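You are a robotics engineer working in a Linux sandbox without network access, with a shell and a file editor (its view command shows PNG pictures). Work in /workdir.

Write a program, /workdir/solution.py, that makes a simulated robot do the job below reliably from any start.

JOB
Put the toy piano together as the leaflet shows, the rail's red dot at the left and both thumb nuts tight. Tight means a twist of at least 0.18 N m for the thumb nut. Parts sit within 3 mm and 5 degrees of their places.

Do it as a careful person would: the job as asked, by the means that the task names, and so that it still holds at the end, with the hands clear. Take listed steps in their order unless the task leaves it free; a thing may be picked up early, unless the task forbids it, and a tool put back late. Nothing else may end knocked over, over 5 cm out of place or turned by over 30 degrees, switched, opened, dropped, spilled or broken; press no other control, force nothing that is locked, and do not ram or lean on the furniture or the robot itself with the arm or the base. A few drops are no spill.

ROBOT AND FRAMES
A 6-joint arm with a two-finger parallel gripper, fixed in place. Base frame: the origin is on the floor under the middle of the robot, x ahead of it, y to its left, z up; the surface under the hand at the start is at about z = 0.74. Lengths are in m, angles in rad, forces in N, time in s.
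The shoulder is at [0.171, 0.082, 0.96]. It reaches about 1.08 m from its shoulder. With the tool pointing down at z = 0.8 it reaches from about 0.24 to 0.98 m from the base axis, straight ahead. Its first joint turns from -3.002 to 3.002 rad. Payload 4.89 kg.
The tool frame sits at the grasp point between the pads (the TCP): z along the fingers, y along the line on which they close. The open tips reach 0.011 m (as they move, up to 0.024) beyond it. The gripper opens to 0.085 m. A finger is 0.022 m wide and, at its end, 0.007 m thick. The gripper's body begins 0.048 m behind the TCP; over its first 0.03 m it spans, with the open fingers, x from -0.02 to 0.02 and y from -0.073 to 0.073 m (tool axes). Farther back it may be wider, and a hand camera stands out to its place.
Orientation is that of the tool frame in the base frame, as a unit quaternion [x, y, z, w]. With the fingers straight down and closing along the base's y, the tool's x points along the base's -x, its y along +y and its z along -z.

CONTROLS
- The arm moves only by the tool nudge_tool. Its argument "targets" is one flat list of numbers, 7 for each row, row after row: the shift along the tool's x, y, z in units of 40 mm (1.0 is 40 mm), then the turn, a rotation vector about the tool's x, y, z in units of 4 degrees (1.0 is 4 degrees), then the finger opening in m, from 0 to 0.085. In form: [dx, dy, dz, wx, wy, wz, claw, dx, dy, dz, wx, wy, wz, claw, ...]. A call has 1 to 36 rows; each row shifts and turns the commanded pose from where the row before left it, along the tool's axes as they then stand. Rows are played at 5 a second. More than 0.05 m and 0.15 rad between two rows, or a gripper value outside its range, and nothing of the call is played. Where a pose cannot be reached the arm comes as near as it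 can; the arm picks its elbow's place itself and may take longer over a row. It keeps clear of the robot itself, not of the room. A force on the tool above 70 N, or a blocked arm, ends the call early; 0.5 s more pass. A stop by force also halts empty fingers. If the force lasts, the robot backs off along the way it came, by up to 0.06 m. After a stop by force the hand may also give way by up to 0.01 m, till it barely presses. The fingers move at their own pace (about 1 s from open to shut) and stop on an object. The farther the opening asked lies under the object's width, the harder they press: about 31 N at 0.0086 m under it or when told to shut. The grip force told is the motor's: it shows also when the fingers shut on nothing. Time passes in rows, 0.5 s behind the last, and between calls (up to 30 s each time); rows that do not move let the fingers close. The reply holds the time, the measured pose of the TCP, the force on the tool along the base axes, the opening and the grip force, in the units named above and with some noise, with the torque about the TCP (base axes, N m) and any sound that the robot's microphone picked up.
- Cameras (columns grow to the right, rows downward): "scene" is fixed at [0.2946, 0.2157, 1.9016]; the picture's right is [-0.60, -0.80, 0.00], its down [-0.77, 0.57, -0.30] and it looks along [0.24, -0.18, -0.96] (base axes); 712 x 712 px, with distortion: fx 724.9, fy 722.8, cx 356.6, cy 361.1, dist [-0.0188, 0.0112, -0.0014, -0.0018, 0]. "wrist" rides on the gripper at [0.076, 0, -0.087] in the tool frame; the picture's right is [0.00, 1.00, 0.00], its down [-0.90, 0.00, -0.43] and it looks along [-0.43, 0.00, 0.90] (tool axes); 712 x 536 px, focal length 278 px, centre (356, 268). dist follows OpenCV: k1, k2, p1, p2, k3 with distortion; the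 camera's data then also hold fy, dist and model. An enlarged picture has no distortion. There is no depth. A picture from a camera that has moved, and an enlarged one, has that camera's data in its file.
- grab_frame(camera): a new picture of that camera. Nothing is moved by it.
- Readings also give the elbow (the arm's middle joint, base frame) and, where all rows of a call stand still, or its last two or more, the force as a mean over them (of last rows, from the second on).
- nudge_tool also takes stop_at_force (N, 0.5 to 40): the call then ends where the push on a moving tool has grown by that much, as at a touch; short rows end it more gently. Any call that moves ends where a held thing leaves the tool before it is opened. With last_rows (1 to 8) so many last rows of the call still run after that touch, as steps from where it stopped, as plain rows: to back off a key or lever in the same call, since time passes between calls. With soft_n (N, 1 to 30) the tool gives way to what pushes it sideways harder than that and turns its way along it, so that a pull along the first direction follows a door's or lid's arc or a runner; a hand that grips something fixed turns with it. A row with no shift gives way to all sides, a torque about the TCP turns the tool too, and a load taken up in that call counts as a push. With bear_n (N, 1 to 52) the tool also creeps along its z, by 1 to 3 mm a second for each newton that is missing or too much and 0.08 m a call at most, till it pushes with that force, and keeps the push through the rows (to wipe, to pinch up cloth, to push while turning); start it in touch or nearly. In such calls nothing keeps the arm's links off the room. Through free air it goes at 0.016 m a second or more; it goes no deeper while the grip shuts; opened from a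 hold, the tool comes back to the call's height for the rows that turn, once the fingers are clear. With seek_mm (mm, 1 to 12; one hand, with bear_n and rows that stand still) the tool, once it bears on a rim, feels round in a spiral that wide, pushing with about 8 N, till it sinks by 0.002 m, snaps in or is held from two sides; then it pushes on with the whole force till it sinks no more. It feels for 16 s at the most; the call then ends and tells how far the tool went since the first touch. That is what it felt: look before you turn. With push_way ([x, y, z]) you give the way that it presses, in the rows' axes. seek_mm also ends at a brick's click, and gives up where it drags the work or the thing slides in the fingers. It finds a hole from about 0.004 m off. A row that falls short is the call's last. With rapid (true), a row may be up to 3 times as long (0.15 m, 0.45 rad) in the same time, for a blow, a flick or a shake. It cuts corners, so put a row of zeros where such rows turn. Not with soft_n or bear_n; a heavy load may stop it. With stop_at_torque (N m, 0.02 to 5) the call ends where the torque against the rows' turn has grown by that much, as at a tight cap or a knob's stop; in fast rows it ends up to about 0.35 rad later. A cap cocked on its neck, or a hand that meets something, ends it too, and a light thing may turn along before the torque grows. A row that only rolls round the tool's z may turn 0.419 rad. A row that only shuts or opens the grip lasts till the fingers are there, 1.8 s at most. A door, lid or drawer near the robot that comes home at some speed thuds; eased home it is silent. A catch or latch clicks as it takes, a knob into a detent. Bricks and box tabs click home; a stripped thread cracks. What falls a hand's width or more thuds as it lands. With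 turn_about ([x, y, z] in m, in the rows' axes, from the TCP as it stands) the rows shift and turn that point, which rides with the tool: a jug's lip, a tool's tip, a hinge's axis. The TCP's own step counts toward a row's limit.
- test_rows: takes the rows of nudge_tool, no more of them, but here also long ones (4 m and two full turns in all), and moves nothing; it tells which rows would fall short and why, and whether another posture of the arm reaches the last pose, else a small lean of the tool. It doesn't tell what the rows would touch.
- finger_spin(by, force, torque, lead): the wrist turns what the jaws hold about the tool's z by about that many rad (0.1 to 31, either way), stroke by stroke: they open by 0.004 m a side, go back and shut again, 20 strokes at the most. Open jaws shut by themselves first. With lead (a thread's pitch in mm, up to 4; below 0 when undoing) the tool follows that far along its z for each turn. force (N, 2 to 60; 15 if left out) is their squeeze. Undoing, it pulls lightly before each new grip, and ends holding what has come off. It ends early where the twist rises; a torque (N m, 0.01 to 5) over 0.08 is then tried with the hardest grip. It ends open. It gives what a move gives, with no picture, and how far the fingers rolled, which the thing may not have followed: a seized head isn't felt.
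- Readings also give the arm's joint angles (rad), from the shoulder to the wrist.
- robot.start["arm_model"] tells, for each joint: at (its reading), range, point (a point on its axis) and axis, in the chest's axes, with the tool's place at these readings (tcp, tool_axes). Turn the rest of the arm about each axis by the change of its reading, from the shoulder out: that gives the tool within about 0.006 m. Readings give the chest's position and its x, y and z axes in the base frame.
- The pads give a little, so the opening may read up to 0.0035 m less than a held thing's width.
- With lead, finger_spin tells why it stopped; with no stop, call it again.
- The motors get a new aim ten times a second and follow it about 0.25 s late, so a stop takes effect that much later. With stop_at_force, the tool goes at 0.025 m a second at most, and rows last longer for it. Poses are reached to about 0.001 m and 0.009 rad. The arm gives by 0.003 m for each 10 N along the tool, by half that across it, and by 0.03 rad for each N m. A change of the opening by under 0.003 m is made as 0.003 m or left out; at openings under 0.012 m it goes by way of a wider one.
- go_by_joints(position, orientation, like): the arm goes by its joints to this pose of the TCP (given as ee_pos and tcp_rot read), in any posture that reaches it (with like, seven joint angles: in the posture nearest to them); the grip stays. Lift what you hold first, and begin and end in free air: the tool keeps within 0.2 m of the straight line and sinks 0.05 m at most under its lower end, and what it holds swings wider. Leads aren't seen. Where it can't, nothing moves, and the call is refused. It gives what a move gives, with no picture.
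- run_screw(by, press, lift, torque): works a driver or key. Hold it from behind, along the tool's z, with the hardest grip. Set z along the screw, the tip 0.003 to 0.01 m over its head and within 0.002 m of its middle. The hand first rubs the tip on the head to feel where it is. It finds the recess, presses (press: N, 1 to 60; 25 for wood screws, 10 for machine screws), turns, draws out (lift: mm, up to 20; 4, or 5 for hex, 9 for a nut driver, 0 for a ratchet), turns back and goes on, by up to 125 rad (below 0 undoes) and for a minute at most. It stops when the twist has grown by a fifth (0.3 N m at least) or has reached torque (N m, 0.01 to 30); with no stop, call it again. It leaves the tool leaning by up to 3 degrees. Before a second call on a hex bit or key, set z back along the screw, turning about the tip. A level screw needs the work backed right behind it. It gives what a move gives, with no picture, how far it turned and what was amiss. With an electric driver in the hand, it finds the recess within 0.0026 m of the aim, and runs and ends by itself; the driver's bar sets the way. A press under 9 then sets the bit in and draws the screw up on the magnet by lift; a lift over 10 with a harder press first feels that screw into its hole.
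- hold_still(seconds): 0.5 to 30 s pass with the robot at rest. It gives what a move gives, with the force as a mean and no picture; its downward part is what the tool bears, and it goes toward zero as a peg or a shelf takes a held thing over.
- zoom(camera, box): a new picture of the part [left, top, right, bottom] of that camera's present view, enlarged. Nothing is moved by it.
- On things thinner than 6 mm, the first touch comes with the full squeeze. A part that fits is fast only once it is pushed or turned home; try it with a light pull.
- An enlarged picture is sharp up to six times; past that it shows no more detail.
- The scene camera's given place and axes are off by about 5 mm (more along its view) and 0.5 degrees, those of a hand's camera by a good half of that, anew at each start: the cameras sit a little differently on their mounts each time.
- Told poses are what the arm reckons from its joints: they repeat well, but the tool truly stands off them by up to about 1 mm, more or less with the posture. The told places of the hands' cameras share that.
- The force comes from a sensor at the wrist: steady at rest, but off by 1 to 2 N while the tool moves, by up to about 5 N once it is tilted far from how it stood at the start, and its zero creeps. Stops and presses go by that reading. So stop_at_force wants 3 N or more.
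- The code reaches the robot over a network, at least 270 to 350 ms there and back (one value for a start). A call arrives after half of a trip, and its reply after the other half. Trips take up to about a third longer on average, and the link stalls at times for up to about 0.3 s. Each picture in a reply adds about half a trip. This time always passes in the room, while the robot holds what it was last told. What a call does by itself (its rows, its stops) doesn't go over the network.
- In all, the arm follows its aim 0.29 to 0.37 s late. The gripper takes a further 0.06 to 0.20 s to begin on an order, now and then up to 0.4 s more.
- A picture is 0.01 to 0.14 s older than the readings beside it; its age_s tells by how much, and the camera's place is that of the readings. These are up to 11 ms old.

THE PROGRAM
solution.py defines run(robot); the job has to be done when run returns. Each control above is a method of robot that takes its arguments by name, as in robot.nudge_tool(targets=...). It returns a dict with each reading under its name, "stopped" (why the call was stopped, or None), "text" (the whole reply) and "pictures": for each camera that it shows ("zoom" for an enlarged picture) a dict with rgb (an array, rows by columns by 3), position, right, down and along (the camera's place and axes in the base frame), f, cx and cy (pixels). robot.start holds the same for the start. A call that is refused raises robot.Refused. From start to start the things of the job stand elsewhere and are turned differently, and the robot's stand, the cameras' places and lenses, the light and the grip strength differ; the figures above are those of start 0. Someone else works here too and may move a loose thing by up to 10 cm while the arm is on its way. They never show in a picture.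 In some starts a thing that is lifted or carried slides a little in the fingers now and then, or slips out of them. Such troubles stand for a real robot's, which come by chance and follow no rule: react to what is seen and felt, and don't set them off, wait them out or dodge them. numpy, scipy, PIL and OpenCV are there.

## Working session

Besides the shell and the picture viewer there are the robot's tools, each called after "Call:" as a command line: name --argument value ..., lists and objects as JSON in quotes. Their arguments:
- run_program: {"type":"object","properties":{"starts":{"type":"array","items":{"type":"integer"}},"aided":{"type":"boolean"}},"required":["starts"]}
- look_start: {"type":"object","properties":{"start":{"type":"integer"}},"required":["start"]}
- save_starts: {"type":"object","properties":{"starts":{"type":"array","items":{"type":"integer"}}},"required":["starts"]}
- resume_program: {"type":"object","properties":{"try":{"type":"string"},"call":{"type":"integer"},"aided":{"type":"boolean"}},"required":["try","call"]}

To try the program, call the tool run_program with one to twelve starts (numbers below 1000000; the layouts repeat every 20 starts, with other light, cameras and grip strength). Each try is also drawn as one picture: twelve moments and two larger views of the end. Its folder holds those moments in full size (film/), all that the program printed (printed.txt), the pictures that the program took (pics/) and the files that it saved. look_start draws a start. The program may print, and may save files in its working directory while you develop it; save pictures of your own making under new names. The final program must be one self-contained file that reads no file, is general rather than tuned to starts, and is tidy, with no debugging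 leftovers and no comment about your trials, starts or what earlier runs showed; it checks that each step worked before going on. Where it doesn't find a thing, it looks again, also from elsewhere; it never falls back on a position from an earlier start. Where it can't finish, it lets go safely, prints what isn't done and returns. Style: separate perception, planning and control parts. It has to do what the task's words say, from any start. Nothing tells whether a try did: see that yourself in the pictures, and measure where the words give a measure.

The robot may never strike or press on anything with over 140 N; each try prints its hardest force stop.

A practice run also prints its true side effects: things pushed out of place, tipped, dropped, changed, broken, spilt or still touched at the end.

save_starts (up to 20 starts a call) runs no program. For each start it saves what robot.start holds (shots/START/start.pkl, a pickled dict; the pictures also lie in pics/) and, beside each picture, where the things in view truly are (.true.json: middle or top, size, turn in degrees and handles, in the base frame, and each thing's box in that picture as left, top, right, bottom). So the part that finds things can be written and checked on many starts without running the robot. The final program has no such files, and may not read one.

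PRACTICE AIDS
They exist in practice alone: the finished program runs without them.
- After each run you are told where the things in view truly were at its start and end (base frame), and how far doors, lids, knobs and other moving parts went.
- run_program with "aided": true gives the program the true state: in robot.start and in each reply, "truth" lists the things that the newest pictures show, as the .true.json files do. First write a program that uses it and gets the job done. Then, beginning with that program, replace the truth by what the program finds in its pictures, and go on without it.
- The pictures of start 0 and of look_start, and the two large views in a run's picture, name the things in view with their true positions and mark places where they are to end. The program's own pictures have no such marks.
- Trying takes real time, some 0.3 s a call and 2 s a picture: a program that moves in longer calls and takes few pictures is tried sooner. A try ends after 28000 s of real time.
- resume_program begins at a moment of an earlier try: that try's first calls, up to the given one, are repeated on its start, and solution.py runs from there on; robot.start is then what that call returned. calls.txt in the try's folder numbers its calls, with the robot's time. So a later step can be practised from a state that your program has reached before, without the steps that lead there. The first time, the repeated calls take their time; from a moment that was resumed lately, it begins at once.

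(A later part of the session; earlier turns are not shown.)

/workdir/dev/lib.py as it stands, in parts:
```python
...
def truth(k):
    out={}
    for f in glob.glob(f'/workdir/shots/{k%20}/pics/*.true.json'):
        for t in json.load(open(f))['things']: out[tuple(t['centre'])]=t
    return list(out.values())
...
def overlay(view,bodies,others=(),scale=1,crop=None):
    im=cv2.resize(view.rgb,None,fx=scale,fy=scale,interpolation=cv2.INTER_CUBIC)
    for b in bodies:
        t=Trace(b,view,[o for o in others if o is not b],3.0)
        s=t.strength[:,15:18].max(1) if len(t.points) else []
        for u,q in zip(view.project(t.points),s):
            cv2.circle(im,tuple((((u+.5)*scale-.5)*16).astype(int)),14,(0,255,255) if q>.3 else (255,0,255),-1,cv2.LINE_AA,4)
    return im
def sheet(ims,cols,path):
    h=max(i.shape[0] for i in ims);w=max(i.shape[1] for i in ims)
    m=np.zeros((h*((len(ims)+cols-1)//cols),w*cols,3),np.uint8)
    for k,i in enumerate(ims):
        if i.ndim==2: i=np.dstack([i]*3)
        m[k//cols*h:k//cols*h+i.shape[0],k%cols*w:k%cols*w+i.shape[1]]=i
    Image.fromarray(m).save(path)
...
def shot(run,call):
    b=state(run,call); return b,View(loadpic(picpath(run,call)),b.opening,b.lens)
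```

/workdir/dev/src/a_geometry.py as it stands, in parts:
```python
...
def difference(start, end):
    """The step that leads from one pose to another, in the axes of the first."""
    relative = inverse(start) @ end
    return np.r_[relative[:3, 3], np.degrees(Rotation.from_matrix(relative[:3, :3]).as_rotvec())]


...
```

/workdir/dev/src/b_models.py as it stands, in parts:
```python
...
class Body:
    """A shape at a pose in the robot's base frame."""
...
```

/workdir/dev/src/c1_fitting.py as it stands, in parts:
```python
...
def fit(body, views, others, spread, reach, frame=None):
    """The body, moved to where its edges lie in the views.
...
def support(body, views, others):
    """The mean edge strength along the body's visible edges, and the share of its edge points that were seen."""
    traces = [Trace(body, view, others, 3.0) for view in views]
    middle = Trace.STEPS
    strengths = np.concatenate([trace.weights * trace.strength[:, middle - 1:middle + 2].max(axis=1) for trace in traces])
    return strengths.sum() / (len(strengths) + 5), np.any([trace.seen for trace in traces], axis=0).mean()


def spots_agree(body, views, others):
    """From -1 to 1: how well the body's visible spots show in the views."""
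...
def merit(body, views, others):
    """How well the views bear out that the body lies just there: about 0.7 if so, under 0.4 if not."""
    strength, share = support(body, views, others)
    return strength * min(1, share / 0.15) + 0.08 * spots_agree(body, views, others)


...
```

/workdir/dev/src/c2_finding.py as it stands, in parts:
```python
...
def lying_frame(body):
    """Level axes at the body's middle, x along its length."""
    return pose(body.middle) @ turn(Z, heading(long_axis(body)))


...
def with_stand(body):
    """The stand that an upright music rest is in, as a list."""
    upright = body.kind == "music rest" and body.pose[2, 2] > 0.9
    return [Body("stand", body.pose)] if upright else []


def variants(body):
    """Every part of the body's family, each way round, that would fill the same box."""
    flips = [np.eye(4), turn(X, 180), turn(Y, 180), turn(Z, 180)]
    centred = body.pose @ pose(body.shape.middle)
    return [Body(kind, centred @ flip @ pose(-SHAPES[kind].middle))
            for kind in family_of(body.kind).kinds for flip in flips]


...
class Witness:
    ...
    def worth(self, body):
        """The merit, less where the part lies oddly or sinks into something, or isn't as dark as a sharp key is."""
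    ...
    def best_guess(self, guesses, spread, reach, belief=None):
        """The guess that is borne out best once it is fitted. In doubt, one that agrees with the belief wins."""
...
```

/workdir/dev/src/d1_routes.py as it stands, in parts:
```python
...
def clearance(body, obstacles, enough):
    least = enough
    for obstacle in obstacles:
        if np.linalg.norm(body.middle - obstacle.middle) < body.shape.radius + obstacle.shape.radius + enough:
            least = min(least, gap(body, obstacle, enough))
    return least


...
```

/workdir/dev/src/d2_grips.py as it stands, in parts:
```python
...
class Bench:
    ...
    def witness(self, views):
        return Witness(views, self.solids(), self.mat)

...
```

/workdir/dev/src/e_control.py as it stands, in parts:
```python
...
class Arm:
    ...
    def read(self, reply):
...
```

View /tmp/s.png

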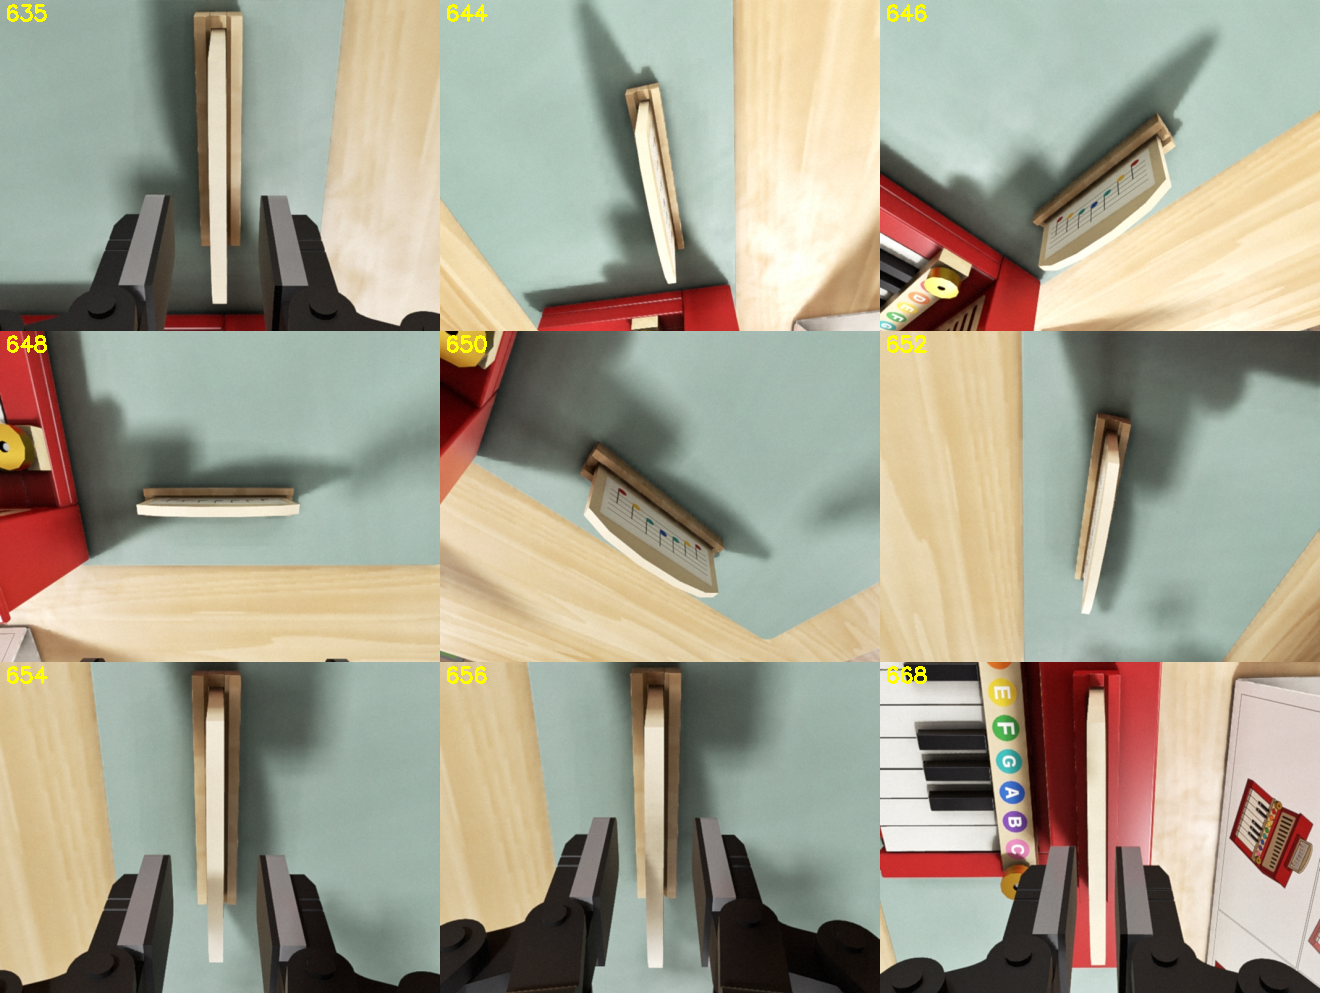

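```bash
cd /workdir; cat dev/src/c2_finding.py
```

```text
# =============================================================================
# Perception: finding the case, the mat and the loose parts.
# =============================================================================

class Chart:
    """A level grid of cells in some frame, on which pictures are laid as if seen from straight above."""

    def __init__(self, frame, xs, ys, cell):
        self.frame, self.cell = frame, cell
        x, y = np.meshgrid(np.arange(*xs, cell), np.arange(*ys, cell))
        self.grid = np.dstack([x, y, np.zeros_like(x)]).astype(float)
        self.points = carry(frame, self.grid)

    def covers(self, point):
        return np.linalg.norm((self.points - point)[..., :2], axis=2).min() < self.cell

    def paint(self, views, height, obstacles=(), look=np.float32):
        """What look makes of the colours at that height, mostly from the steepest views, and where they are known."""
        points = self.points + np.multiply.outer(height, Z)
        sparse = points[::3, ::3]
        total, weights = np.zeros((1, 1, 1)), np.zeros(points.shape[:2])
        for view in views:
            shown = view.shows(sparse.reshape(-1, 3), obstacles).reshape(sparse.shape[:2])
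            steep = unit(view.eye - sparse)[..., 2].clip(0) ** 10
            weight = cv2.resize(cv2.erode(steep * shown, np.ones((3, 3))), weights.shape[::-1])
            blur = max(0.5, 0.5 * self.cell / view.pixel_size(sparse[shown].mean(axis=0))) if shown.any() else 1
            total = total + weight[..., None] * look(view.colours(points, blur))
            weights += weight
        return (total / (weights[..., None] + 1e-12)).astype(np.float32), weights > 1e-5

    def uncovered(self, bodies):
        """The cells over which none of the bodies stands."""
        free = np.ones(self.points.shape[:2], bool)
        for body in bodies:
            near = np.linalg.norm(self.points - body.middle, axis=2) < body.shape.radius + 80
            free[near] &= ~stands_over(body, self.points[near])
        return free

    def peaks(self, scores, headings, length, width, count):
        """The poses of the count best scores, no two of them within one bar."""
        found = []
        while len(found) < count and scores.max() > 0:
            cell = np.unravel_index(scores.argmax(), scores.shape)
            place = pose(self.grid[cell]) @ turn(Z, headings[cell])
            found.append(self.frame @ place)
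            scores[(np.abs(carry(inverse(place), self.grid))[..., :2] < (0.7 * length, width / 2 + 8)).all(axis=2)] = 0
        return found

    def outlines(self, layer_at, lying, count):
        """The count best places for a part that lies so about the origin, by the edges round its top faces.

        For a height over the part's foot, layer_at gives the two parts of the edge field and where the hue is right.
        """
        points, along = carry(lying.pose, lying.shape.points), lying.shape.along @ lying.pose[:3, :3].T
        on_top = (lying.shape.normals @ lying.pose[2, :3]).max(axis=1) > 0.99
        heights, reach = np.rint(points[:, 2] - points[:, 2].min()), int(lying.shape.radius / self.cell) + 1

        def gathered(channel, offsets, weights):
            total = 0
            for height in np.unique(heights[on_top]):
                level, kernel = on_top & (heights == height), np.zeros((2 * reach + 1, 2 * reach + 1), np.float32)
                np.add.at(kernel, tuple(np.rint(offsets[level, 1::-1] / self.cell).astype(int).T + reach), weights[level])
                total = total + cv2.filter2D(layer_at(height)[channel], -1, kernel)
            return total

        best, headings = np.zeros((2, *self.points.shape[:2]))
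        for angle in range(0, 360, 5):
            rim, across = carry(turn(Z, angle), points), -(carry(turn(Z, angle), along) @ (1, 1j, 0)) ** 2
            score = gathered(0, rim, across.real) + gathered(1, rim, across.imag)
            score *= gathered(2, 0.7 * rim, np.abs(across))
            headings[score > best] = angle
            best = np.maximum(best, score)
        return self.peaks(best, headings, 2 * lying.shape.radius, 0, count)

    def bars(self, feature, known, length, width, count):
        """The count best places for a bar in which feature stands out on all sides."""
        size = int(np.hypot(*feature.shape))
        long, wide, rim = (2 * round(mm / self.cell / 2) + 1 for mm in (length - 4, width - 3, 3))
        along, aside = (round((mm / 2 + 5) / self.cell) for mm in (length, width))
        filled = np.where(known, feature, np.median(feature[known])).astype(np.float32)
        best, headings = np.zeros(feature.shape, np.float32), np.zeros(feature.shape)
        for angle in np.arange(0, 180, np.clip(450 / length, 2, 6) if length > width else 45):
            matrix = cv2.getRotationMatrix2D((feature.shape[1] / 2, feature.shape[0] / 2), angle, 1)
            matrix[:, 2] += (size - feature.shape[1]) / 2, (size - feature.shape[0]) / 2
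            turned = cv2.warpAffine(filled, matrix, (size, size), borderMode=cv2.BORDER_REPLICATE)
            flank, end = cv2.blur(turned, (long, rim)), cv2.blur(turned, (rim, wide))
            around = np.array([np.roll(flank, aside, 0), np.roll(flank, -aside, 0),
                               np.roll(end, along, 1), np.roll(end, -along, 1)])
            contrast = cv2.blur(turned, (long, wide)) - (around.max(axis=0) + around.mean(axis=0)) / 2
            contrast = cv2.warpAffine(contrast, matrix, feature.shape[::-1], flags=cv2.WARP_INVERSE_MAP) * known
            headings[contrast > best] = angle
            best = np.maximum(best, contrast)
        return self.peaks(best, headings, length, width, count)


def tones(colours):
    """The logarithms of red, green and blue."""
    return np.moveaxis(np.log(colours + 12), -1, 0)


def edge_field(colours):
    """At each cell, the way across its edge as a complex number of twice that angle, of size 1 if it is distinct."""
    shades = np.log(colours + 40)
    slopes = cv2.Scharr(shades, -1, 1, 0) + 1j * cv2.Scharr(shades, -1, 0, 1)
    edges = (slopes ** 2).sum(axis=2) / 32 ** 2
    size = np.abs(edges)
    crest = np.clip(size / (cv2.dilate(size, np.ones((3, 3))) + 1e-12) * 2 - 0.4, 0, 1)
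    return edges / (size + 0.03 ** 2) * crest


def find_case(views):
    """The case, found by its green bed between red walls, or None."""
    chart = Chart(shift(z=TABLE_HEIGHT + MAT_THICKNESS), (-200, 1100), (-1000, 900), 3.0)
    colours, known = chart.paint(views, 25)
    red, green, blue = tones(colours)
    bed = np.clip(green - red, -0.6, 0.4)
    guesses = [Body("case", place @ turn(Z, angle) @ shift(y=35))
               for place in chart.bars(bed, known, 191, 123, 2) for angle in (0, 180)]
    fitted = [fit(guess, views, (), (12, 12, 3, 0.05, 0.05, 4), 24) for guess in guesses]
    best = max(fitted, key=lambda case: merit(case, views, ()), default=None)
    return best if best and merit(best, views, ()) > 0.5 else None


def relocate(piano, views):
    """The piano after a shove: it is fitted where its cheeks and its lid cover the most red."""
    tops = np.vstack([box((-114, -100, 100, 114), range(-100, 1, 20), [CHEEK_TOP]),
                      box(range(-116, 117, 29), (52, 99), [LID_TOP])])
    shoves = itertools.product(range(-120, 121, 8), range(-120, 121, 8), range(-30, 31, 5))
    poses = np.array([piano.pose @ shift(x, y) @ turn(Z, angle) for x, y, angle in shoves])
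    points = np.array([carry(where, tops) for where in poses])
    redness = sum(np.clip(blend(1, -1, 0)(*tones(view.colours(points))), 0, 0.8) * view.frames(points) for view in views)
    guesses = [Body("case", where, piano.shape) for where in poses[np.argsort(-redness.mean(axis=1))[:6]]]
    return max((fit(guess, views, (), (8, 8, 0.3, 0.02, 0.02, 3), 16) for guess in guesses),
               key=lambda found: merit(found, views, ()))


def find_mat(views, case):
    """The grey-green mat that the case stands on."""
    chart = Chart(case.pose, (-640, 640), (-320, 280), 4.0)
    colours, known = chart.paint(views, 0, [case])
    red, green, blue = tones(colours)
    coolness = np.where(known, np.clip((green + blue) / 2 - red, -0.3, 0), -0.3 * ~stands_over(case, chart.points))
    size = (SHAPES["mat"].high - SHAPES["mat"].low)[:2] / chart.cell
    middle = chart.points.reshape(-1, 3)[cv2.blur(coolness, tuple(size.astype(int))).argmax()]
    return fit(Body("mat", pose(middle, case.pose[:3, :3])), views, [case], (10, 10, 0.3, 0.02, 0.02, 2), 24)


SURE, LIKELY = 0.7, 0.5
WHITE_KEYS = ("right-notched key", "twin-notched key", "left-notched key", "plain key")


class Family:
    """Parts that look alike from afar.

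    How many there are, the worth that leaves no doubt, which tones they may have, the ways they can lie,
    and the bars that they show as: (height, length, width, feature).
    """

    def __init__(self, kinds, count, sure, hue, lies, bars):
        self.kinds, self.count, self.sure, self.hue, self.lies, self.bars = kinds, count, sure, hue, lies, bars


def mottle(red, green, blue):
    return np.minimum(1, 3 * sum(np.hypot(*np.gradient(hue)) for hue in (red - blue, green - blue, red - green)))


def darkness(red, green, blue):
    return np.clip(np.median(green) - green, 0, 1.2)


def warmth(red, green, blue):
    return np.clip(red - green, -0.05, 0.08) + np.clip(red - blue, -0.1, 0.3) / 3


def blend(*shares):
    """The feature that is a weighted sum of the three tones."""
    return lambda *colour: np.tensordot(shares, colour, 1)


def is_ivory(red, green, blue):
    return (green > 4.6) & (abs(red - green - 0.04) < 0.1) & (abs(green - blue - 0.07) < 0.13)


def is_black(red, green, blue):
    return (green < 4.6) & (abs(red - green - 0.08) < 0.22)


def is_brass(red, green, blue):
    return (green - blue > 0.55) & (red - green < 0.7)


def is_wood(red, green, blue):
    return (green > 4.4) & (abs(red - green - 0.1) < 0.2)


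RAIL_LIES = [shift(x=x) @ turn(X, roll) for x in range(-36, 37, 12) for roll in (0, 90)]
KEY_LIES = [turn(Z, 90) @ turn(Y, roll) for roll in (0, 90, -90)]
NUT_LIES = [np.eye(4), turn(Z, 15), turn(X, 180)] + [turn(Z, way) @ turn(X, tilt)
                                                     for tilt in (30, 60, 90) for way in range(0, 180, 30)]
FAMILIES = [
    Family(("rail",), 1, 0.75, is_wood, RAIL_LIES, [(12, 240, 27, mottle), (12, 238, 24, blend(1, 0, 1))]),
    Family(WHITE_KEYS, 8, 0.8, is_ivory, KEY_LIES, [(16, 120, 19, blend(0, 0, 1))]),
    Family(("sharp key",), 5, 0.65, is_black, KEY_LIES,
           [(14, 75, 13, darkness), (12, 76, 21, darkness), (6, 72, 28, darkness)]),
    Family(("thumb nut",), 2, 0.7, is_brass, NUT_LIES, [(12, 23, 23, blend(1, 0, -2))]),
    Family(("music rest",), 1, 0.65, is_wood, [np.eye(4), turn(X, 90)],
           [(12, 122, 21, warmth), (40, 118, 36, warmth), (73, 90, 6, blend(1, 0, 0)), (4, 110, 72, blend(1, 0, 0))]),
]


def family_of(kind):
    return next(family for family in FAMILIES if kind in family.kinds)


def laid_down(body, mat):
    """The body, raised or lowered and tilted till it rests on the mat, on the table or across the mat's edge."""
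    poses = [pose(body.middle) @ step((0, 0, 0, *tilt, 0)) @ pose(-body.middle) @ body.pose
             for angle in np.arange(-12, 12.1, 1.5) for tilt in angle * long_axis(body)[[1, 0]][None] * (1, -1)]
    lifts = []
    for where in poses:
        points = carry(inverse(mat.pose) @ where, body.shape.points)
        over = ((points > mat.shape.low) & (points < mat.shape.high))[:, :2].all(axis=1)
        lifts.append((np.where(over, 0, -MAT_THICKNESS) - points[:, 2]).max())
    best = np.argmin(lifts)
    return Body(body.kind, shift(z=lifts[best]) @ poses[best], body.shape)


def long_axis(body):
    """The level direction in which the body is longest."""
    return np.r_[np.linalg.svd((body.corners - body.middle)[:, :2])[2][0], 0]


def lying_frame(body):
    """Level axes at the body's middle, x along its length."""
    return pose(body.middle) @ turn(Z, heading(long_axis(body)))


def best_views(point, views, others, count):
    """The views that show the point largest."""
    shown = [view for view in views if view.shows(point[None], others)[0]]
    return sorted(shown, key=lambda view: view.pixel_size(point) / unit(view.eye - point)[2] ** 1.5)[:count]


def with_stand(body):
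    """The stand that an upright music rest is in, as a list."""
    upright = body.kind == "music rest" and body.pose[2, 2] > 0.9
    return [Body("stand", body.pose)] if upright else []


def variants(body):
    """Every part of the body's family, each way round, that would fill the same box."""
    flips = [np.eye(4), turn(X, 180), turn(Y, 180), turn(Z, 180)]
    centred = body.pose @ pose(body.shape.middle)
    return [Body(kind, centred @ flip @ pose(-SHAPES[kind].middle))
            for kind in family_of(body.kind).kinds for flip in flips]


def agree(one, other, tolerance):
    """Whether two bodies are the same part in the same pose, within tolerance in mm and degrees."""
    return one.kind == other.kind and np.abs(difference(one.pose, other.pose)).max() < tolerance


class Witness:
    """Tells from some views which loose part lies at a place and how, among other things on or beside the mat."""

    def __init__(self, views, others, mat):
        self.views, self.others, self.mat = views, others, mat

    def worth(self, body):
        """The merit, less where the part lies oddly or sinks into something, or isn't as dark as a sharp key is."""
        depth = -clearance(body, [self.mat, Body("table", self.mat.pose), *self.others], 0)
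        value = merit(body, self.views, self.others + with_stand(body)) + 0.04 * (body.pose[2, 2] > 0.9)
        if body.kind == "sharp key" and len(self.views) > 1:
            inside = carry(body.pose, [[(0, y, z) for y in range(-55, 10, 5)] for z in (3, 9, 14)])
            shades = [np.median(view.colours(inside)[..., 1], axis=1).min() / np.percentile(view.rgb[..., 1], 75)
                      for view in self.views]
            value -= 0.6 * max(0, min(shades) - 0.25)
        return value - 0.06 * np.clip(depth - 2, 0, 5)

    def best_guess(self, guesses, spread, reach, belief=None):
        """The guess that is borne out best once it is fitted. In doubt, one that agrees with the belief wins."""
        def fitted(guess, scale):
            body = fit(guess, self.views, self.others + with_stand(guess), scale * np.array(spread), scale * reach,
                       lying_frame(guess))
            body.worth = self.worth(body)
            return body

        def score(body):
            return body.worth + 0.04 * (belief is not None and agree(body, belief, 25))

        def best_variant(body):
            return max([body] + [fitted(rival, 0.6) for rival in variants(body) if body.worth > 0.38], key=score)

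        best = best_variant(max((fitted(guess, 1) for guess in guesses), key=score))
        if len(self.views) > 1 and 0.38 < best.worth < family_of(best.kind).sure:
            leaning = self.freely_fitted(best)
            if leaning.worth > max(0.62, best.worth + 0.06):
                return best_variant(leaning)
        return best

    def freely_fitted(self, body):
        """The part, fitted with leave to lean any way."""
        frame = lying_frame(body)
        corners = carry(inverse(frame), body.corners)
        arms = [np.linalg.norm(np.cross(corners, axis), axis=1).max() for axis in (X, Y, Z)]
        found = search(body, self.views, self.others, np.r_[3, 3, 3, np.degrees(5 / np.array(arms))], frame, 14)
        found.worth = self.worth(found)
        return found

    def identify(self, kinds, lies, place):
        """Which of the kinds lies at a bar's place, and how."""
        guesses = [laid_down(Body(kind, place @ turn(Z, angle) @ lie @ pose(-SHAPES[kind].middle)), self.mat)
                   for kind, lie, angle in itertools.product(kinds, lies, (0, 180))]
        return self.best_guess(guesses, (5, 4, 0.7, 1.5, 1, 4), 10)

    def recheck(self, body):
        """The part as these views show it, or None if it isn't there."""
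        found = self.best_guess(variants(body), (2, 2, 0.3, 0.5, 0.2, 2), 7, body)
        return found if found.worth > LIKELY else None


def doubtful(body):
    """Whether a loose part calls for a closer look."""
    return body.worth < family_of(body.kind).sure or body.pose[2, 2] < 0.97


def find_at_seat(seat, views, others):
    """The part on its pins or, failing that, anyhow near its seat; None if it isn't seen."""
    frame = pose(seat.middle)
    found = search(seat, views, others, (0.5, 0.5, 4, 3, 1.5, 8 if seat.kind == "thumb nut" else 0.4), frame)
    if found.worth < LIKELY:
        found = search(Body(seat.kind, raised(seat.pose, 10)), views, others, (4, 4, 7, 6, 10, 4), frame, 30)
    return found if found.worth > 0.45 else None


def find_in_hand(held, view, others, pads):
    """The held part as the view shows it. If it isn't plainly where it was gripped, it may have slid down or turned."""
    found = search(held, [view], others, (1.5, 0.4, 1, 1, 2, 0.7), pads, 6)
    if found.worth < 0.55 or np.abs(difference(pads, found.pose @ inverse(held.pose) @ pads)).max() > 1.8:
        for slide in (0, 4, 8, 12, 16):
            lower = Body(held.kind, raised(held.pose, -slide))
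            rival = search(lower, [view], others, (2, 0.4, 2, 1.2, 6, 1), pads, 8)
            found = rival if rival.worth > found.worth + 0.015 else found
    return found


def is_home(body, seat):
    return (np.linalg.norm(body.middle - seat.middle) < 2.6
            and np.abs(difference(seat.pose, body.pose)[3:5]).max() < 4)


def on_stud(part, seat):
    """Whether a part is a thumb nut that sits upright on the stud of its seat."""
    off = np.abs(carry(inverse(seat.pose), part.pose[:3, 3]))
    return part.kind == seat.kind == "thumb nut" and part.pose[2, 2] > 0.97 and (off < (2.5, 2.5, 14)).all()


def by_bars(family, count, chart, views, others):
    """Places at which a part of the family may lie, going by its colour, the likeliest first."""
    ranked = []
    for height, length, width, feature in family.bars:
        colours, known = chart.paint(views, height, [body for body in others if body.kind == "case"])
        known &= chart.uncovered(others)
        if known.any():
            ranked += enumerate(chart.bars(feature(*tones(colours)), known, length, width, count))
    return [(place, family.lies) for _, place in sorted(ranked, key=operator.itemgetter(0))]


def by_outlines(family, count, chart, views, others, mat):
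    """Places at which a part of the family may lie, and how, going by its edges. Shadows don't mislead this."""
    floor = np.where(stands_over(mat, chart.points), 0, -MAT_THICKNESS)
    free = ndimage.minimum_filter(chart.uncovered(others), 3)

    def look(colours):
        tinted = family.hue(*tones(colours))
        edges = edge_field(colours) * ndimage.maximum_filter(tinted, 5)
        return cv2.GaussianBlur(np.dstack([edges.real, edges.imag, tinted]), (0, 0), 0.7)

    @functools.cache
    def layer_at(height):
        return cv2.split(chart.paint(views, floor + height, others, look)[0] * free[..., None])

    kind, ranked = family.kinds[0], []
    for lie in family.lies:
        places = chart.outlines(layer_at, Body(kind, lie @ pose(-SHAPES[kind].middle)), count)
        ranked += enumerate((place, [lie]) for place in places)
    return [guess for _, guess in sorted(ranked, key=operator.itemgetter(0))]


def find_parts(family, count, chart, views, mat, others, believed=()):
    """Up to count parts of a family within the chart, apart from the other things, the surest first."""
    def sure():
        return [body for body in found if body.worth > SURE]

    def look_into(guesses):
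        for place, lies in guesses:
            near = best_views(place[:3, 3] + 10 * Z, views, others, 3)
            if near and len(sure()) < count and not any(stands_over(body, place[:3, 3]) for body in sure()):
                found.append(Witness(near, others + sure(), mat).identify(family.kinds, lies, place))

    found = list(believed)
    if "sharp key" in family.kinds:
        look_into(by_outlines(family, count + 2, chart, views, others, mat))
    if len(sure()) < count:
        look_into(by_bars(family, count + 7, chart, views, others))
    return credible(found, others)[:count]


def credible(bodies, others):
    """Those of the bodies that can all be there among the others, the surest first."""
    kept = []
    for body in sorted(bodies, key=operator.attrgetter("worth"), reverse=True):
        if body.worth > LIKELY and not any(overlap(body, other) for other in others + kept):
            kept.append(body)
    return kept


def stands_over(body, points):
    """Whether the points lie within the body's box, as seen from above."""
    local = carry(inverse(body.pose), points * (1, 1, 0) + body.middle * Z)
    return ((local > body.shape.low - 1) & (local < body.shape.high + 1)).all(axis=-1)


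def overlap(one, other):
    """Whether two bodies can't both be there."""
    cores = carry(one.pose, [solid.corners.mean(axis=0) for solid in one.shape.solids])
    return other.distance(cores).min() < -1 or clearance(one, [other], 1) < -3
```

```bash
cd /workdir; cat dev/src/c1_fitting.py dev/src/c3_strays.py
```

```text
# =============================================================================
# Perception: fitting the models' edges to pictures from the hand's camera.
# =============================================================================

class Lens:
    """How the true camera stands off the told one."""

    def __init__(self):
        self.offset = np.eye(4)


class View:
    """One picture, with the camera's pose and the hand that took it."""

    def __init__(self, picture, opening, lens):
        self.rgb, self.lens = picture["rgb"], lens
        axes = nearest_rotation(np.c_[picture["right"], picture["down"], picture["along"]])
        self.told = pose(1000 * np.array(picture["position"]), axes)
        self.focal, self.centre = picture["f"], np.array([picture["cx"], picture["cy"]]) - 0.5
        self.tool = self.told @ inverse(CAMERA_MOUNT)
        self.hand = hand_at(self.tool, opening, with_camera=False)

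    @property
    def pose(self):
        return self.told @ self.lens.offset

    @property
    def eye(self):
        return self.pose[:3, 3]

    def project(self, points):
        local = carry(inverse(self.pose), points)
        return local[..., :2] / np.maximum(local[..., 2:], 1) * self.focal + self.centre

    def pixel_size(self, point):
        return max(10, (point - self.eye) @ self.pose[:3, 2]) / self.focal

    def frames(self, points):
        """Whether the points lie inside the picture."""
        pixels = self.project(points)
        return ((pixels > 3) & (pixels < np.array(self.rgb.shape[1::-1]) - 4)).all(axis=-1)

    def shows(self, points, obstacles=()):
        """Whether the points lie inside the picture and behind neither the hand nor an obstacle."""
        shown = self.frames(points)
        for body, margin in [(self.hand, 0.4)] + [(body, 0.3) for body in obstacles]:
            if shown.any():
                shown[shown] = ~body.hides(self.eye, points[shown], margin)
        return shown

    def colours(self, points, blur=0.6):
        """RGB at a 2-d array of points, smoothed over blur pixels."""
        pixels = np.clip(self.project(points), 0, np.array(self.rgb.shape[1::-1]) - 1).astype(np.float32)
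        margin = int(3 * blur) + 2
        low = np.maximum(pixels.min(axis=(0, 1)).astype(int) - margin, 0)
        high = pixels.max(axis=(0, 1)).astype(int) + margin
        patch = cv2.GaussianBlur(self.rgb[low[1]:high[1], low[0]:high[0]].astype(np.float32), (0, 0), blur)
        return cv2.remap(patch, pixels - low.astype(np.float32), None, cv2.INTER_LINEAR)


class Trace:
    """How sharply a picture changes across each visible edge point of a body, within reach on either side."""

    STEPS = 16

    def __init__(self, body, view, others, reach):
        shape, axes = body.shape, body.pose[:3, :3]
        points, along = carry(body.pose, shape.points), shape.along @ axes.T
        normals, sight = shape.normals @ axes.T, unit(points - view.eye)
        across = np.cross(sight, along)
        facing, crease = np.einsum("nij,nj->ni", normals, -sight), (normals[:, 0] * normals[:, 1]).sum(axis=1)
        blunt = (crease > 0.8) & (crease < 0.999) & (facing.min(axis=1) > 0)
        seen = (facing.max(axis=1) > 0.15) & ~blunt & (np.linalg.norm(across, axis=1) > 0.2)
        if seen.any():
            seen[seen] = view.shows(points[seen], others)
        if seen.any():
            seen[seen] = ~body.hides(view.eye, points[seen] + 0.2 * normals[seen].sum(axis=1), 0.05)
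        self.view, self.seen = view, seen
        self.points, self.across = points[seen], unit(across[seen])
        self.pixel = view.pixel_size(np.mean(self.points, axis=0) if seen.any() else body.middle)
        self.stride = max(reach / self.STEPS, self.pixel / 2)
        self.offsets = self.stride * np.arange(-self.STEPS, self.STEPS + 1)
        self.strength, self.weights = np.zeros((seen.sum(), len(self.offsets))), np.ones(seen.sum())
        if seen.any():
            self.measure(along[seen])
            self.weigh()

    def weigh(self):
        """Points on edges that run in a rare direction count for more."""
        flat = unit(self.across @ self.view.pose[:3, :2])
        samples = unit(ring(0, 0, 1, 36)[:18])
        likeness = (flat @ samples.T) ** 16
        crowd = (likeness @ likeness.sum(axis=0)) / likeness.sum(axis=1)
        self.weights = 1 / (crowd + 8)
        self.weights /= self.weights.mean()

    def measure(self, along):
        width = max(self.stride, self.pixel)
        half = round(width / self.stride)
        offsets = self.stride * np.arange(-self.STEPS - 4 * half, self.STEPS + 4 * half + 1)
        line = self.points[:, None] + offsets[:, None] * self.across[:, None]
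        lines = np.vstack([line + k * max(0.6, width) * along[:, None] for k in (-1, 0, 1)])
        colours = self.view.colours(lines, 0.6 * width / self.pixel).reshape(3, *line.shape).mean(axis=0)
        change = np.linalg.norm(colours[:, 2 * half:] - colours[:, :-2 * half], axis=2)
        beside = np.minimum(change[:, 6 * half:], change[:, :-6 * half])
        ridge = np.maximum(0, change[:, 3 * half:-3 * half] - beside)
        contrast = ridge / (colours[:, 4 * half:-4 * half].mean(axis=2) + 60)
        tallest = cv2.dilate(contrast, np.ones((1, 6 * half + 1)))
        self.strength = (contrast / (tallest + 1e-6)) ** 2 * tallest / (tallest + 0.06)

    def leverage(self, frame):
        """How far each point moves across its edge for a step, in the frame's axes."""
        arms = np.radians(np.cross(self.points - frame[:3, 3], self.across))
        return np.hstack([self.across @ frame[:3, :3], arms @ frame[:3, :3]])

    def at(self, moves):
        """The strength that each point (last axis) meets when it is moved."""
        column = np.rint(moves / self.stride).astype(int) + self.STEPS
        inside = (column >= 0) & (column <= 2 * self.STEPS)
        return self.strength[np.arange(len(self.points)), np.clip(column, 0, 2 * self.STEPS)] * inside * self.weights

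    def pull(self, moves, width):
        """Where the edges within about width (in strides) draw the moved points, and how firmly."""
        weights = self.strength * np.exp(-0.5 * ((self.offsets - moves[:, None]) / (width * self.stride)) ** 2)
        total = weights.sum(axis=1)
        firmness = self.weights * weights.max(axis=1, initial=0) ** 2 / (2 * self.stride + 0.3) ** 2
        return weights @ self.offsets / (total + 1e-9), firmness


def best_step(traces, levers, spread, reach):
    """The step that lays the most points on edges, by a random search that closes in."""
    random = np.random.default_rng(0)
    count = max(1, sum(len(lever) for lever in levers))
    information = sum(lever.T @ lever for lever in levers) / count / (reach / 2.5) ** 2 + np.diag(spread ** -2.0)
    mean, covariance = np.zeros(len(spread)), np.linalg.inv(information)
    for size in (1500, 500, 300, 200):
        steps = np.vstack([mean, random.multivariate_normal(mean, covariance, size)])
        score = sum(trace.at(steps @ lever.T).sum(axis=1) for trace, lever in zip(traces, levers)) / count
        best = steps[np.argsort(0.004 * ((steps / spread) ** 2).sum(axis=1) - score)[:12]]
        mean, covariance = best[0], 0.6 * np.cov(best.T) + 0.1 * covariance
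    return mean


def settled_step(traces, levers, spread, start, wanted):
    """The least-squares step near start; what the pictures leave open stays near the step wanted."""
    for width in (3, 2.5, 2, 2, 1.5, 1.5, 1.5):
        matrix, vector = np.diag(spread ** -2.0), wanted / spread ** 2
        for trace, lever in zip(traces, levers):
            goal, firmness = trace.pull(lever @ start, width)
            matrix, vector = matrix + lever.T * firmness @ lever, vector + lever.T * firmness @ goal
        start = np.linalg.solve(matrix, vector)
    return start


def fit(body, views, others, spread, reach, frame=None):
    """The body, moved to where its edges lie in the views.

    spread is how far it may be off along and about the axes of frame; reach is how far to look for edges.
    """
    frame = pose(body.middle) if frame is None else frame
    spread, moved, searching = np.array(spread, float), np.eye(4), True
    while True:
        guess = Body(body.kind, frame @ moved @ inverse(frame) @ body.pose, body.shape)
        traces = [Trace(guess, view, others, reach) for view in views]
        levers = [trace.leverage(frame @ moved) for trace in traces]
        start = best_step(traces, levers, spread, reach) if searching else np.zeros(6)
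        moved = moved @ step(settled_step(traces, levers, spread, start, difference(moved, np.eye(4))))
        if not searching and reach < max(2.0, 8 * min(trace.pixel for trace in traces)):
            return Body(body.kind, frame @ moved @ inverse(frame) @ body.pose, body.shape)
        reach, searching = reach / 2.5, reach > 12 and searching


def support(body, views, others):
    """The mean edge strength along the body's visible edges, and the share of its edge points that were seen."""
    traces = [Trace(body, view, others, 3.0) for view in views]
    middle = Trace.STEPS
    strengths = np.concatenate([trace.weights * trace.strength[:, middle - 1:middle + 2].max(axis=1) for trace in traces])
    return strengths.sum() / (len(strengths) + 5), np.any([trace.seen for trace in traces], axis=0).mean()


def spots_agree(body, views, others):
    """From -1 to 1: how well the body's visible spots show in the views."""
    votes = []
    for view, (poor, rich, normal, sign) in itertools.product(views, body.shape.spots):
        points = carry(body.pose, [poor, rich])
        if body.pose[:3, :3] @ normal @ unit(view.eye - points[0]) > 0.25 and view.shows(points, others).all():
            blue = view.colours(points[None], max(0.4, 0.6 / view.pixel_size(points[0])))[0, :, 2]
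            votes.append(sign * np.clip(6 * (blue[1] - blue[0]) / (blue[1] + 20) - 1, -1, 1))
    return np.mean(votes) if votes else 0.0


def merit(body, views, others):
    """How well the views bear out that the body lies just there: about 0.7 if so, under 0.4 if not."""
    strength, share = support(body, views, others)
    return strength * min(1, share / 0.15) + 0.08 * spots_agree(body, views, others)


def search(body, views, others, spread, frame, tries=10):
    """The best of several fits from scattered guesses. The nearer of two like fits wins."""
    random, spread = np.random.default_rng(0), np.array(spread, float)

    def attempt(start, scale, reach):
        guess = Body(body.kind, frame @ step(start) @ inverse(frame) @ body.pose, body.shape)
        found = fit(guess, views, others, scale * spread, reach, frame @ step(start))
        moved = difference(frame, found.pose @ inverse(body.pose) @ frame)
        found.worth = merit(found, views, others)
        return found.worth - 0.006 * ((moved / spread) ** 2).sum() - 0.03 * (scale > 0.2), moved, found

    score = operator.itemgetter(0)
    best = max([attempt(np.zeros(6), 0.2, 3)]
               + [attempt(k / tries * spread * random.normal(size=6), 1, 8) for k in range(tries)], key=score)
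    best = max([best] + [attempt(best[1] + 0.3 * spread * random.normal(size=6), 0.5, 5) for _ in range(tries // 2)],
               key=score)
    return best[2]


def calibrate(case, views, lens):
    """Fits the case's pose and the lens together, from views with the camera turned different ways."""
    case = fit(case, views, (), (12, 12, 6, 0.1, 0.1, 4), 30)
    spread = np.array([10, 10, 10, 0.05, 0.05, 3, 4, 4, 6, 0.6, 0.6, 0.6])
    for reach in (24, 18, 14, 10, 7, 5, 3, 3):
        frame = pose(case.middle)
        traces = [Trace(case, view, (), reach) for view in views]
        levers = [np.hstack([trace.leverage(frame), -trace.leverage(trace.view.pose)]) for trace in traces]
        upright = np.r_[0, 0, 0, np.degrees(np.cross(case.pose[:3, 2], Z))]
        change = settled_step(traces, levers, spread, np.zeros(12), np.r_[upright, difference(lens.offset, np.eye(4))])
        case = Body("case", frame @ step(change[:6]) @ inverse(frame) @ case.pose)
        lens.offset = lens.offset @ step(change[6:])
    return case


# =============================================================================
# Perception: finding a part that has fallen and lies anyhow, on or against other things.
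# =============================================================================

class EdgeCloud:
    """The points over a chart at which several views show the same edge, and which no known thing explains."""

    def __init__(self, chart, top, views, known, hue):
        self.corner = chart.frame @ shift(*chart.grid[0, 0, :2], -MAT_THICKNESS)
        self.cell = chart.cell
        layers = [self.layer(chart.points + height * Z, views, known, hue)
                  for height in np.arange(-MAT_THICKNESS, top, self.cell)]
        votes, depths = (np.array(layer).transpose(2, 1, 0) for layer in zip(*layers))
        cells = np.argwhere(np.abs(votes) > 0.52 * len(views))
        cells = cells[self.unrivalled(carry(self.corner, self.cell * cells), np.abs(votes[tuple(cells.T)]), views)]
        self.cells = cells[depths[tuple(cells.T)] > 2.5]
        edges = np.zeros(votes.shape, np.complex64)
        edges[tuple(self.cells.T)] = -votes[tuple(self.cells.T)] / len(views)
        self.headings = np.degrees(np.angle(edges[tuple(self.cells.T)])) / 2
        edges = ndimage.gaussian_filter(edges, 1.1)
        self.edges, self.depths = np.pad(edges / (np.abs(edges) + 0.06), 1), np.pad(depths, 1, mode="edge")

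    @staticmethod
    def unrivalled(points, votes, views):
        """Whether each point has the most votes on its sight lines, in most views."""
        wins = np.zeros(len(points))
        for view in views:
            pixels = tuple(np.clip(view.project(points).astype(int), 0, np.array(view.rgb.shape[1::-1]) - 1).T)
            most = np.zeros(view.rgb.shape[1::-1])
            np.maximum.at(most, pixels, votes)
            wins += votes > ndimage.maximum_filter(most, 5)[pixels] - 0.3
        return wins > len(views) / 2

    @staticmethod
    def layer(points, views, known, hue):
        """At each point, the sum of the views' edges as double-angle vectors, and the distance to known things."""
        votes, objections = np.zeros(points.shape[:2], complex), np.zeros(points.shape[:2])
        for view in views:
            colours, framed = view.colours(points, 0.8), view.frames(points)
            objections += framed & ~ndimage.maximum_filter(hue(*tones(colours)), 5)
            votes += edge_field(colours) * framed
        depths = np.full(points.shape[:2], 5.0)
        for body in known:
            local = carry(inverse(body.pose), points)
            near = ((local > body.shape.low - 5) & (local < body.shape.high + 5)).all(axis=2)
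            if near.any():
                depths[near] = np.minimum(depths[near], body.shape.distance(local[near]))
        return votes * (objections <= len(views) // 4), depths

    def score(self, poses, points, along):
        """How well edge points, moved by each pose, lie along the cloud's edges and just touch the known things."""
        turns = poses[:, :3, :3].transpose(0, 2, 1).astype(np.float32)
        cells = np.rint((points @ turns + poses[:, None, :3, 3]) / self.cell).astype(int) + 1
        cells = np.ravel_multi_index(tuple(np.moveaxis(cells, -1, 0)), self.edges.shape, mode="clip")
        ways = along @ turns
        match = np.maximum(0, (self.edges.flat[cells] * (ways[..., 0] - 1j * ways[..., 1]) ** 2).real) ** 2
        depths = self.depths.flat[cells]
        return (match - 0.3 * np.clip(-1 - depths, 0, 3)).mean(axis=1) - 0.02 * np.maximum(0, depths.min(axis=1) - 2)

    def guesses(self, kind, count):
        """The count best poses of a part: an edge of it is laid along one of the cloud at random, then improved."""
        if not len(self.cells):
            return []
        random, shape, size = np.random.default_rng(0), SHAPES[kind], 60000
        chosen = random.permutation(len(shape.points))[:160]
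        points = shape.points[chosen] - shape.middle
        score = functools.partial(self.score, points=points, along=shape.along[chosen])
        mine, theirs = random.integers(len(shape.points), size=size), random.integers(len(self.cells), size=size)
        along = shape.along[mine]
        aside = unit(np.cross(along, random.normal(size=(size, 3))))
        angles = np.c_[self.headings[theirs] + random.choice([0, 180], size), random.normal(0, 10, size)]
        poses = np.tile(np.eye(4), (size, 1, 1))
        poses[:, :3, :3] = (Rotation.from_euler("ZY", angles, degrees=True).as_matrix()
                            @ np.stack([along, aside, np.cross(along, aside)], axis=1))
        arms = np.einsum("nij,nj->ni", poses[:, :3, :3], shape.points[mine] - shape.middle)
        poses[:, :3, 3] = self.cell * self.cells[theirs] - arms
        poses = poses[np.argsort(-score(poses))[:300]]
        radii = np.linalg.norm(np.cross(points[:, None], np.eye(3)), axis=2).max(axis=0)
        for reach in (4, 3, 3, 2, 2, 1.5, 1, 1):
            steps = np.tile(np.eye(4), (40, 1, 1))
            steps[1:, :3, 3] = random.normal(0, reach / 2, (39, 3)) * np.sqrt(radii.max() / radii)
            steps[1:, :3, :3] = Rotation.from_rotvec(random.normal(0, reach / 2, (39, 3)) / radii).as_matrix()
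            rivals = poses[:, None] @ steps
            best = score(rivals.reshape(-1, 4, 4)).reshape(len(poses), -1).argmax(axis=1)
            poses = rivals[np.arange(len(poses)), best]
        bodies = []
        for where in poses[np.argsort(-score(poses))]:
            body = Body(kind, self.corner @ where @ pose(-shape.middle))
            if len(bodies) < count and not any(agree(body, other, 6) for other in bodies):
                bodies.append(body)
        return bodies


def find_stray(family, kinds, cloud, witness):
    """As a list, the part of one of these kinds that explains the cloud best, if any does so well."""
    def fitted(guess):
        body = fit(guess, witness.views, witness.others, (2, 2, 2, 5, 3, 3), 5, lying_frame(guess))
        body.worth = witness.worth(body)
        return body

    worth = operator.attrgetter("worth")
    best = max((fitted(guess) for kind in kinds for guess in cloud.guesses(kind, 12)), key=worth, default=None)
    if best is None:
        return []
    if best.worth < family.sure:
        lengthwise = np.eye(3)[(best.shape.high - best.shape.low).argmax()] * best.shape.radius
        best = max([best] + [fitted(Body(rival.kind, rival.pose @ pose(share * lengthwise)))
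                             for rival in variants(best) if rival.kind == best.kind
                             for share in (-0.65, -0.3, 0.3, 0.65)], key=worth)
    best = witness.best_guess([best], (1.5, 1.5, 1.5, 3, 2, 2), 4)
    return [best] * int(best.worth > 0.58)
```

```bash
cd /workdir/dev; cat > /tmp/v2.py <<'E'
exec(open('/workdir/dev/lib.py').read())
def note(*a): pass
b,v=shot('032_start425',635)
part=b.loose[0]; b.loose.remove(part)
w=b.witness([v])
print(merit(part,[v],w.others), w.worth(part), support(part,[v],w.others), spots_agree(part,[v],w.others))
f=w.best_guess(variants(part), (2, 2, 0.3, 0.5, 0.2, 2), 7, part)
print(f.worth,difference(part.pose,f.pose),merit(f,[v],w.others),support(f,[v],w.others),clearance(f,[w.mat,Body("table", w.mat.pose),*w.others],0))
for g in variants(part):
    q=fit(g,[v],w.others+with_stand(g),np.array((2, 2, 0.3, 0.5, 0.2, 2)),7,lying_frame(g)); print(w.worth(q),merit(q,[v],w.others),difference(g.pose,q.pose),clearance(q,w.others,0))
sheet([overlay(v,[part],w.others),overlay(v,[f],w.others)],2,'/tmp/s.png')
for k in range(20):
    t=truth(k); r=[x for x in t if 'rest' in x['name']]; c=[x for x in t if 'case' in x['name']][0]
    print(k,[(round((x['yaw']-c['yaw']+180)%360-180,1),x['tilt']) for x in r],end='; ')
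E
python3 /tmp/v2.py
```

```text
0.06375637103025121 -0.0930436289697488 (np.float64(0.06375637103025121), np.float64(0.3275862068965517)) 0.0
0.4990626021146467 [ 1.25  0.58  0.05 -0.04 -0.01 -0.07] 0.6533097797975712 (np.float64(0.6533097797975712), np.float64(0.33497536945812806)) -5.2374529613820755
0.4990626021146467 0.6533097797975712 [ 1.25  0.58  0.05 -0.04 -0.01 -0.07] -5.2374529613820755
0.4996468063838093 0.7170880012159607 [ 0.34 -0.83 -0.07 -0.12  0.01  0.01] -5.624019913869191
0.5005561759415944 0.7179938322481313 [-0.34  0.83 -0.07  0.12 -0.01  0.01] -5.623960938442281
0.49368664939878537 0.6480049361026818 [-1.25 -0.56  0.05  0.05  0.01 -0.07] -5.238638111731608
0 [(0.0, 0)]; 1 [(0.0, 0)]; 2 [(0.0, 0)]; 3 [(0.0, 0)]; 4 [(0.0, 0)]; 5 [(0.0, 0)]; 6 [(0.0, 0)]; 7 [(0.0, 0)]; 8 [(0.0, 0)]; 9 [(0.0, 0)]; 10 [(0.0, 0)]; 11 [(0.0, 0)]; 12 [(0.0, 0)]; 13 [(0.0, 0)]; 14 [(0.0, 0)]; 15 [(0.0, 0)]; 16 [(0.0, 0)]; 17 [(0.0, 0)]; 18 [(0.0, 0)]; 19 [(0.0, 0)]; 
```

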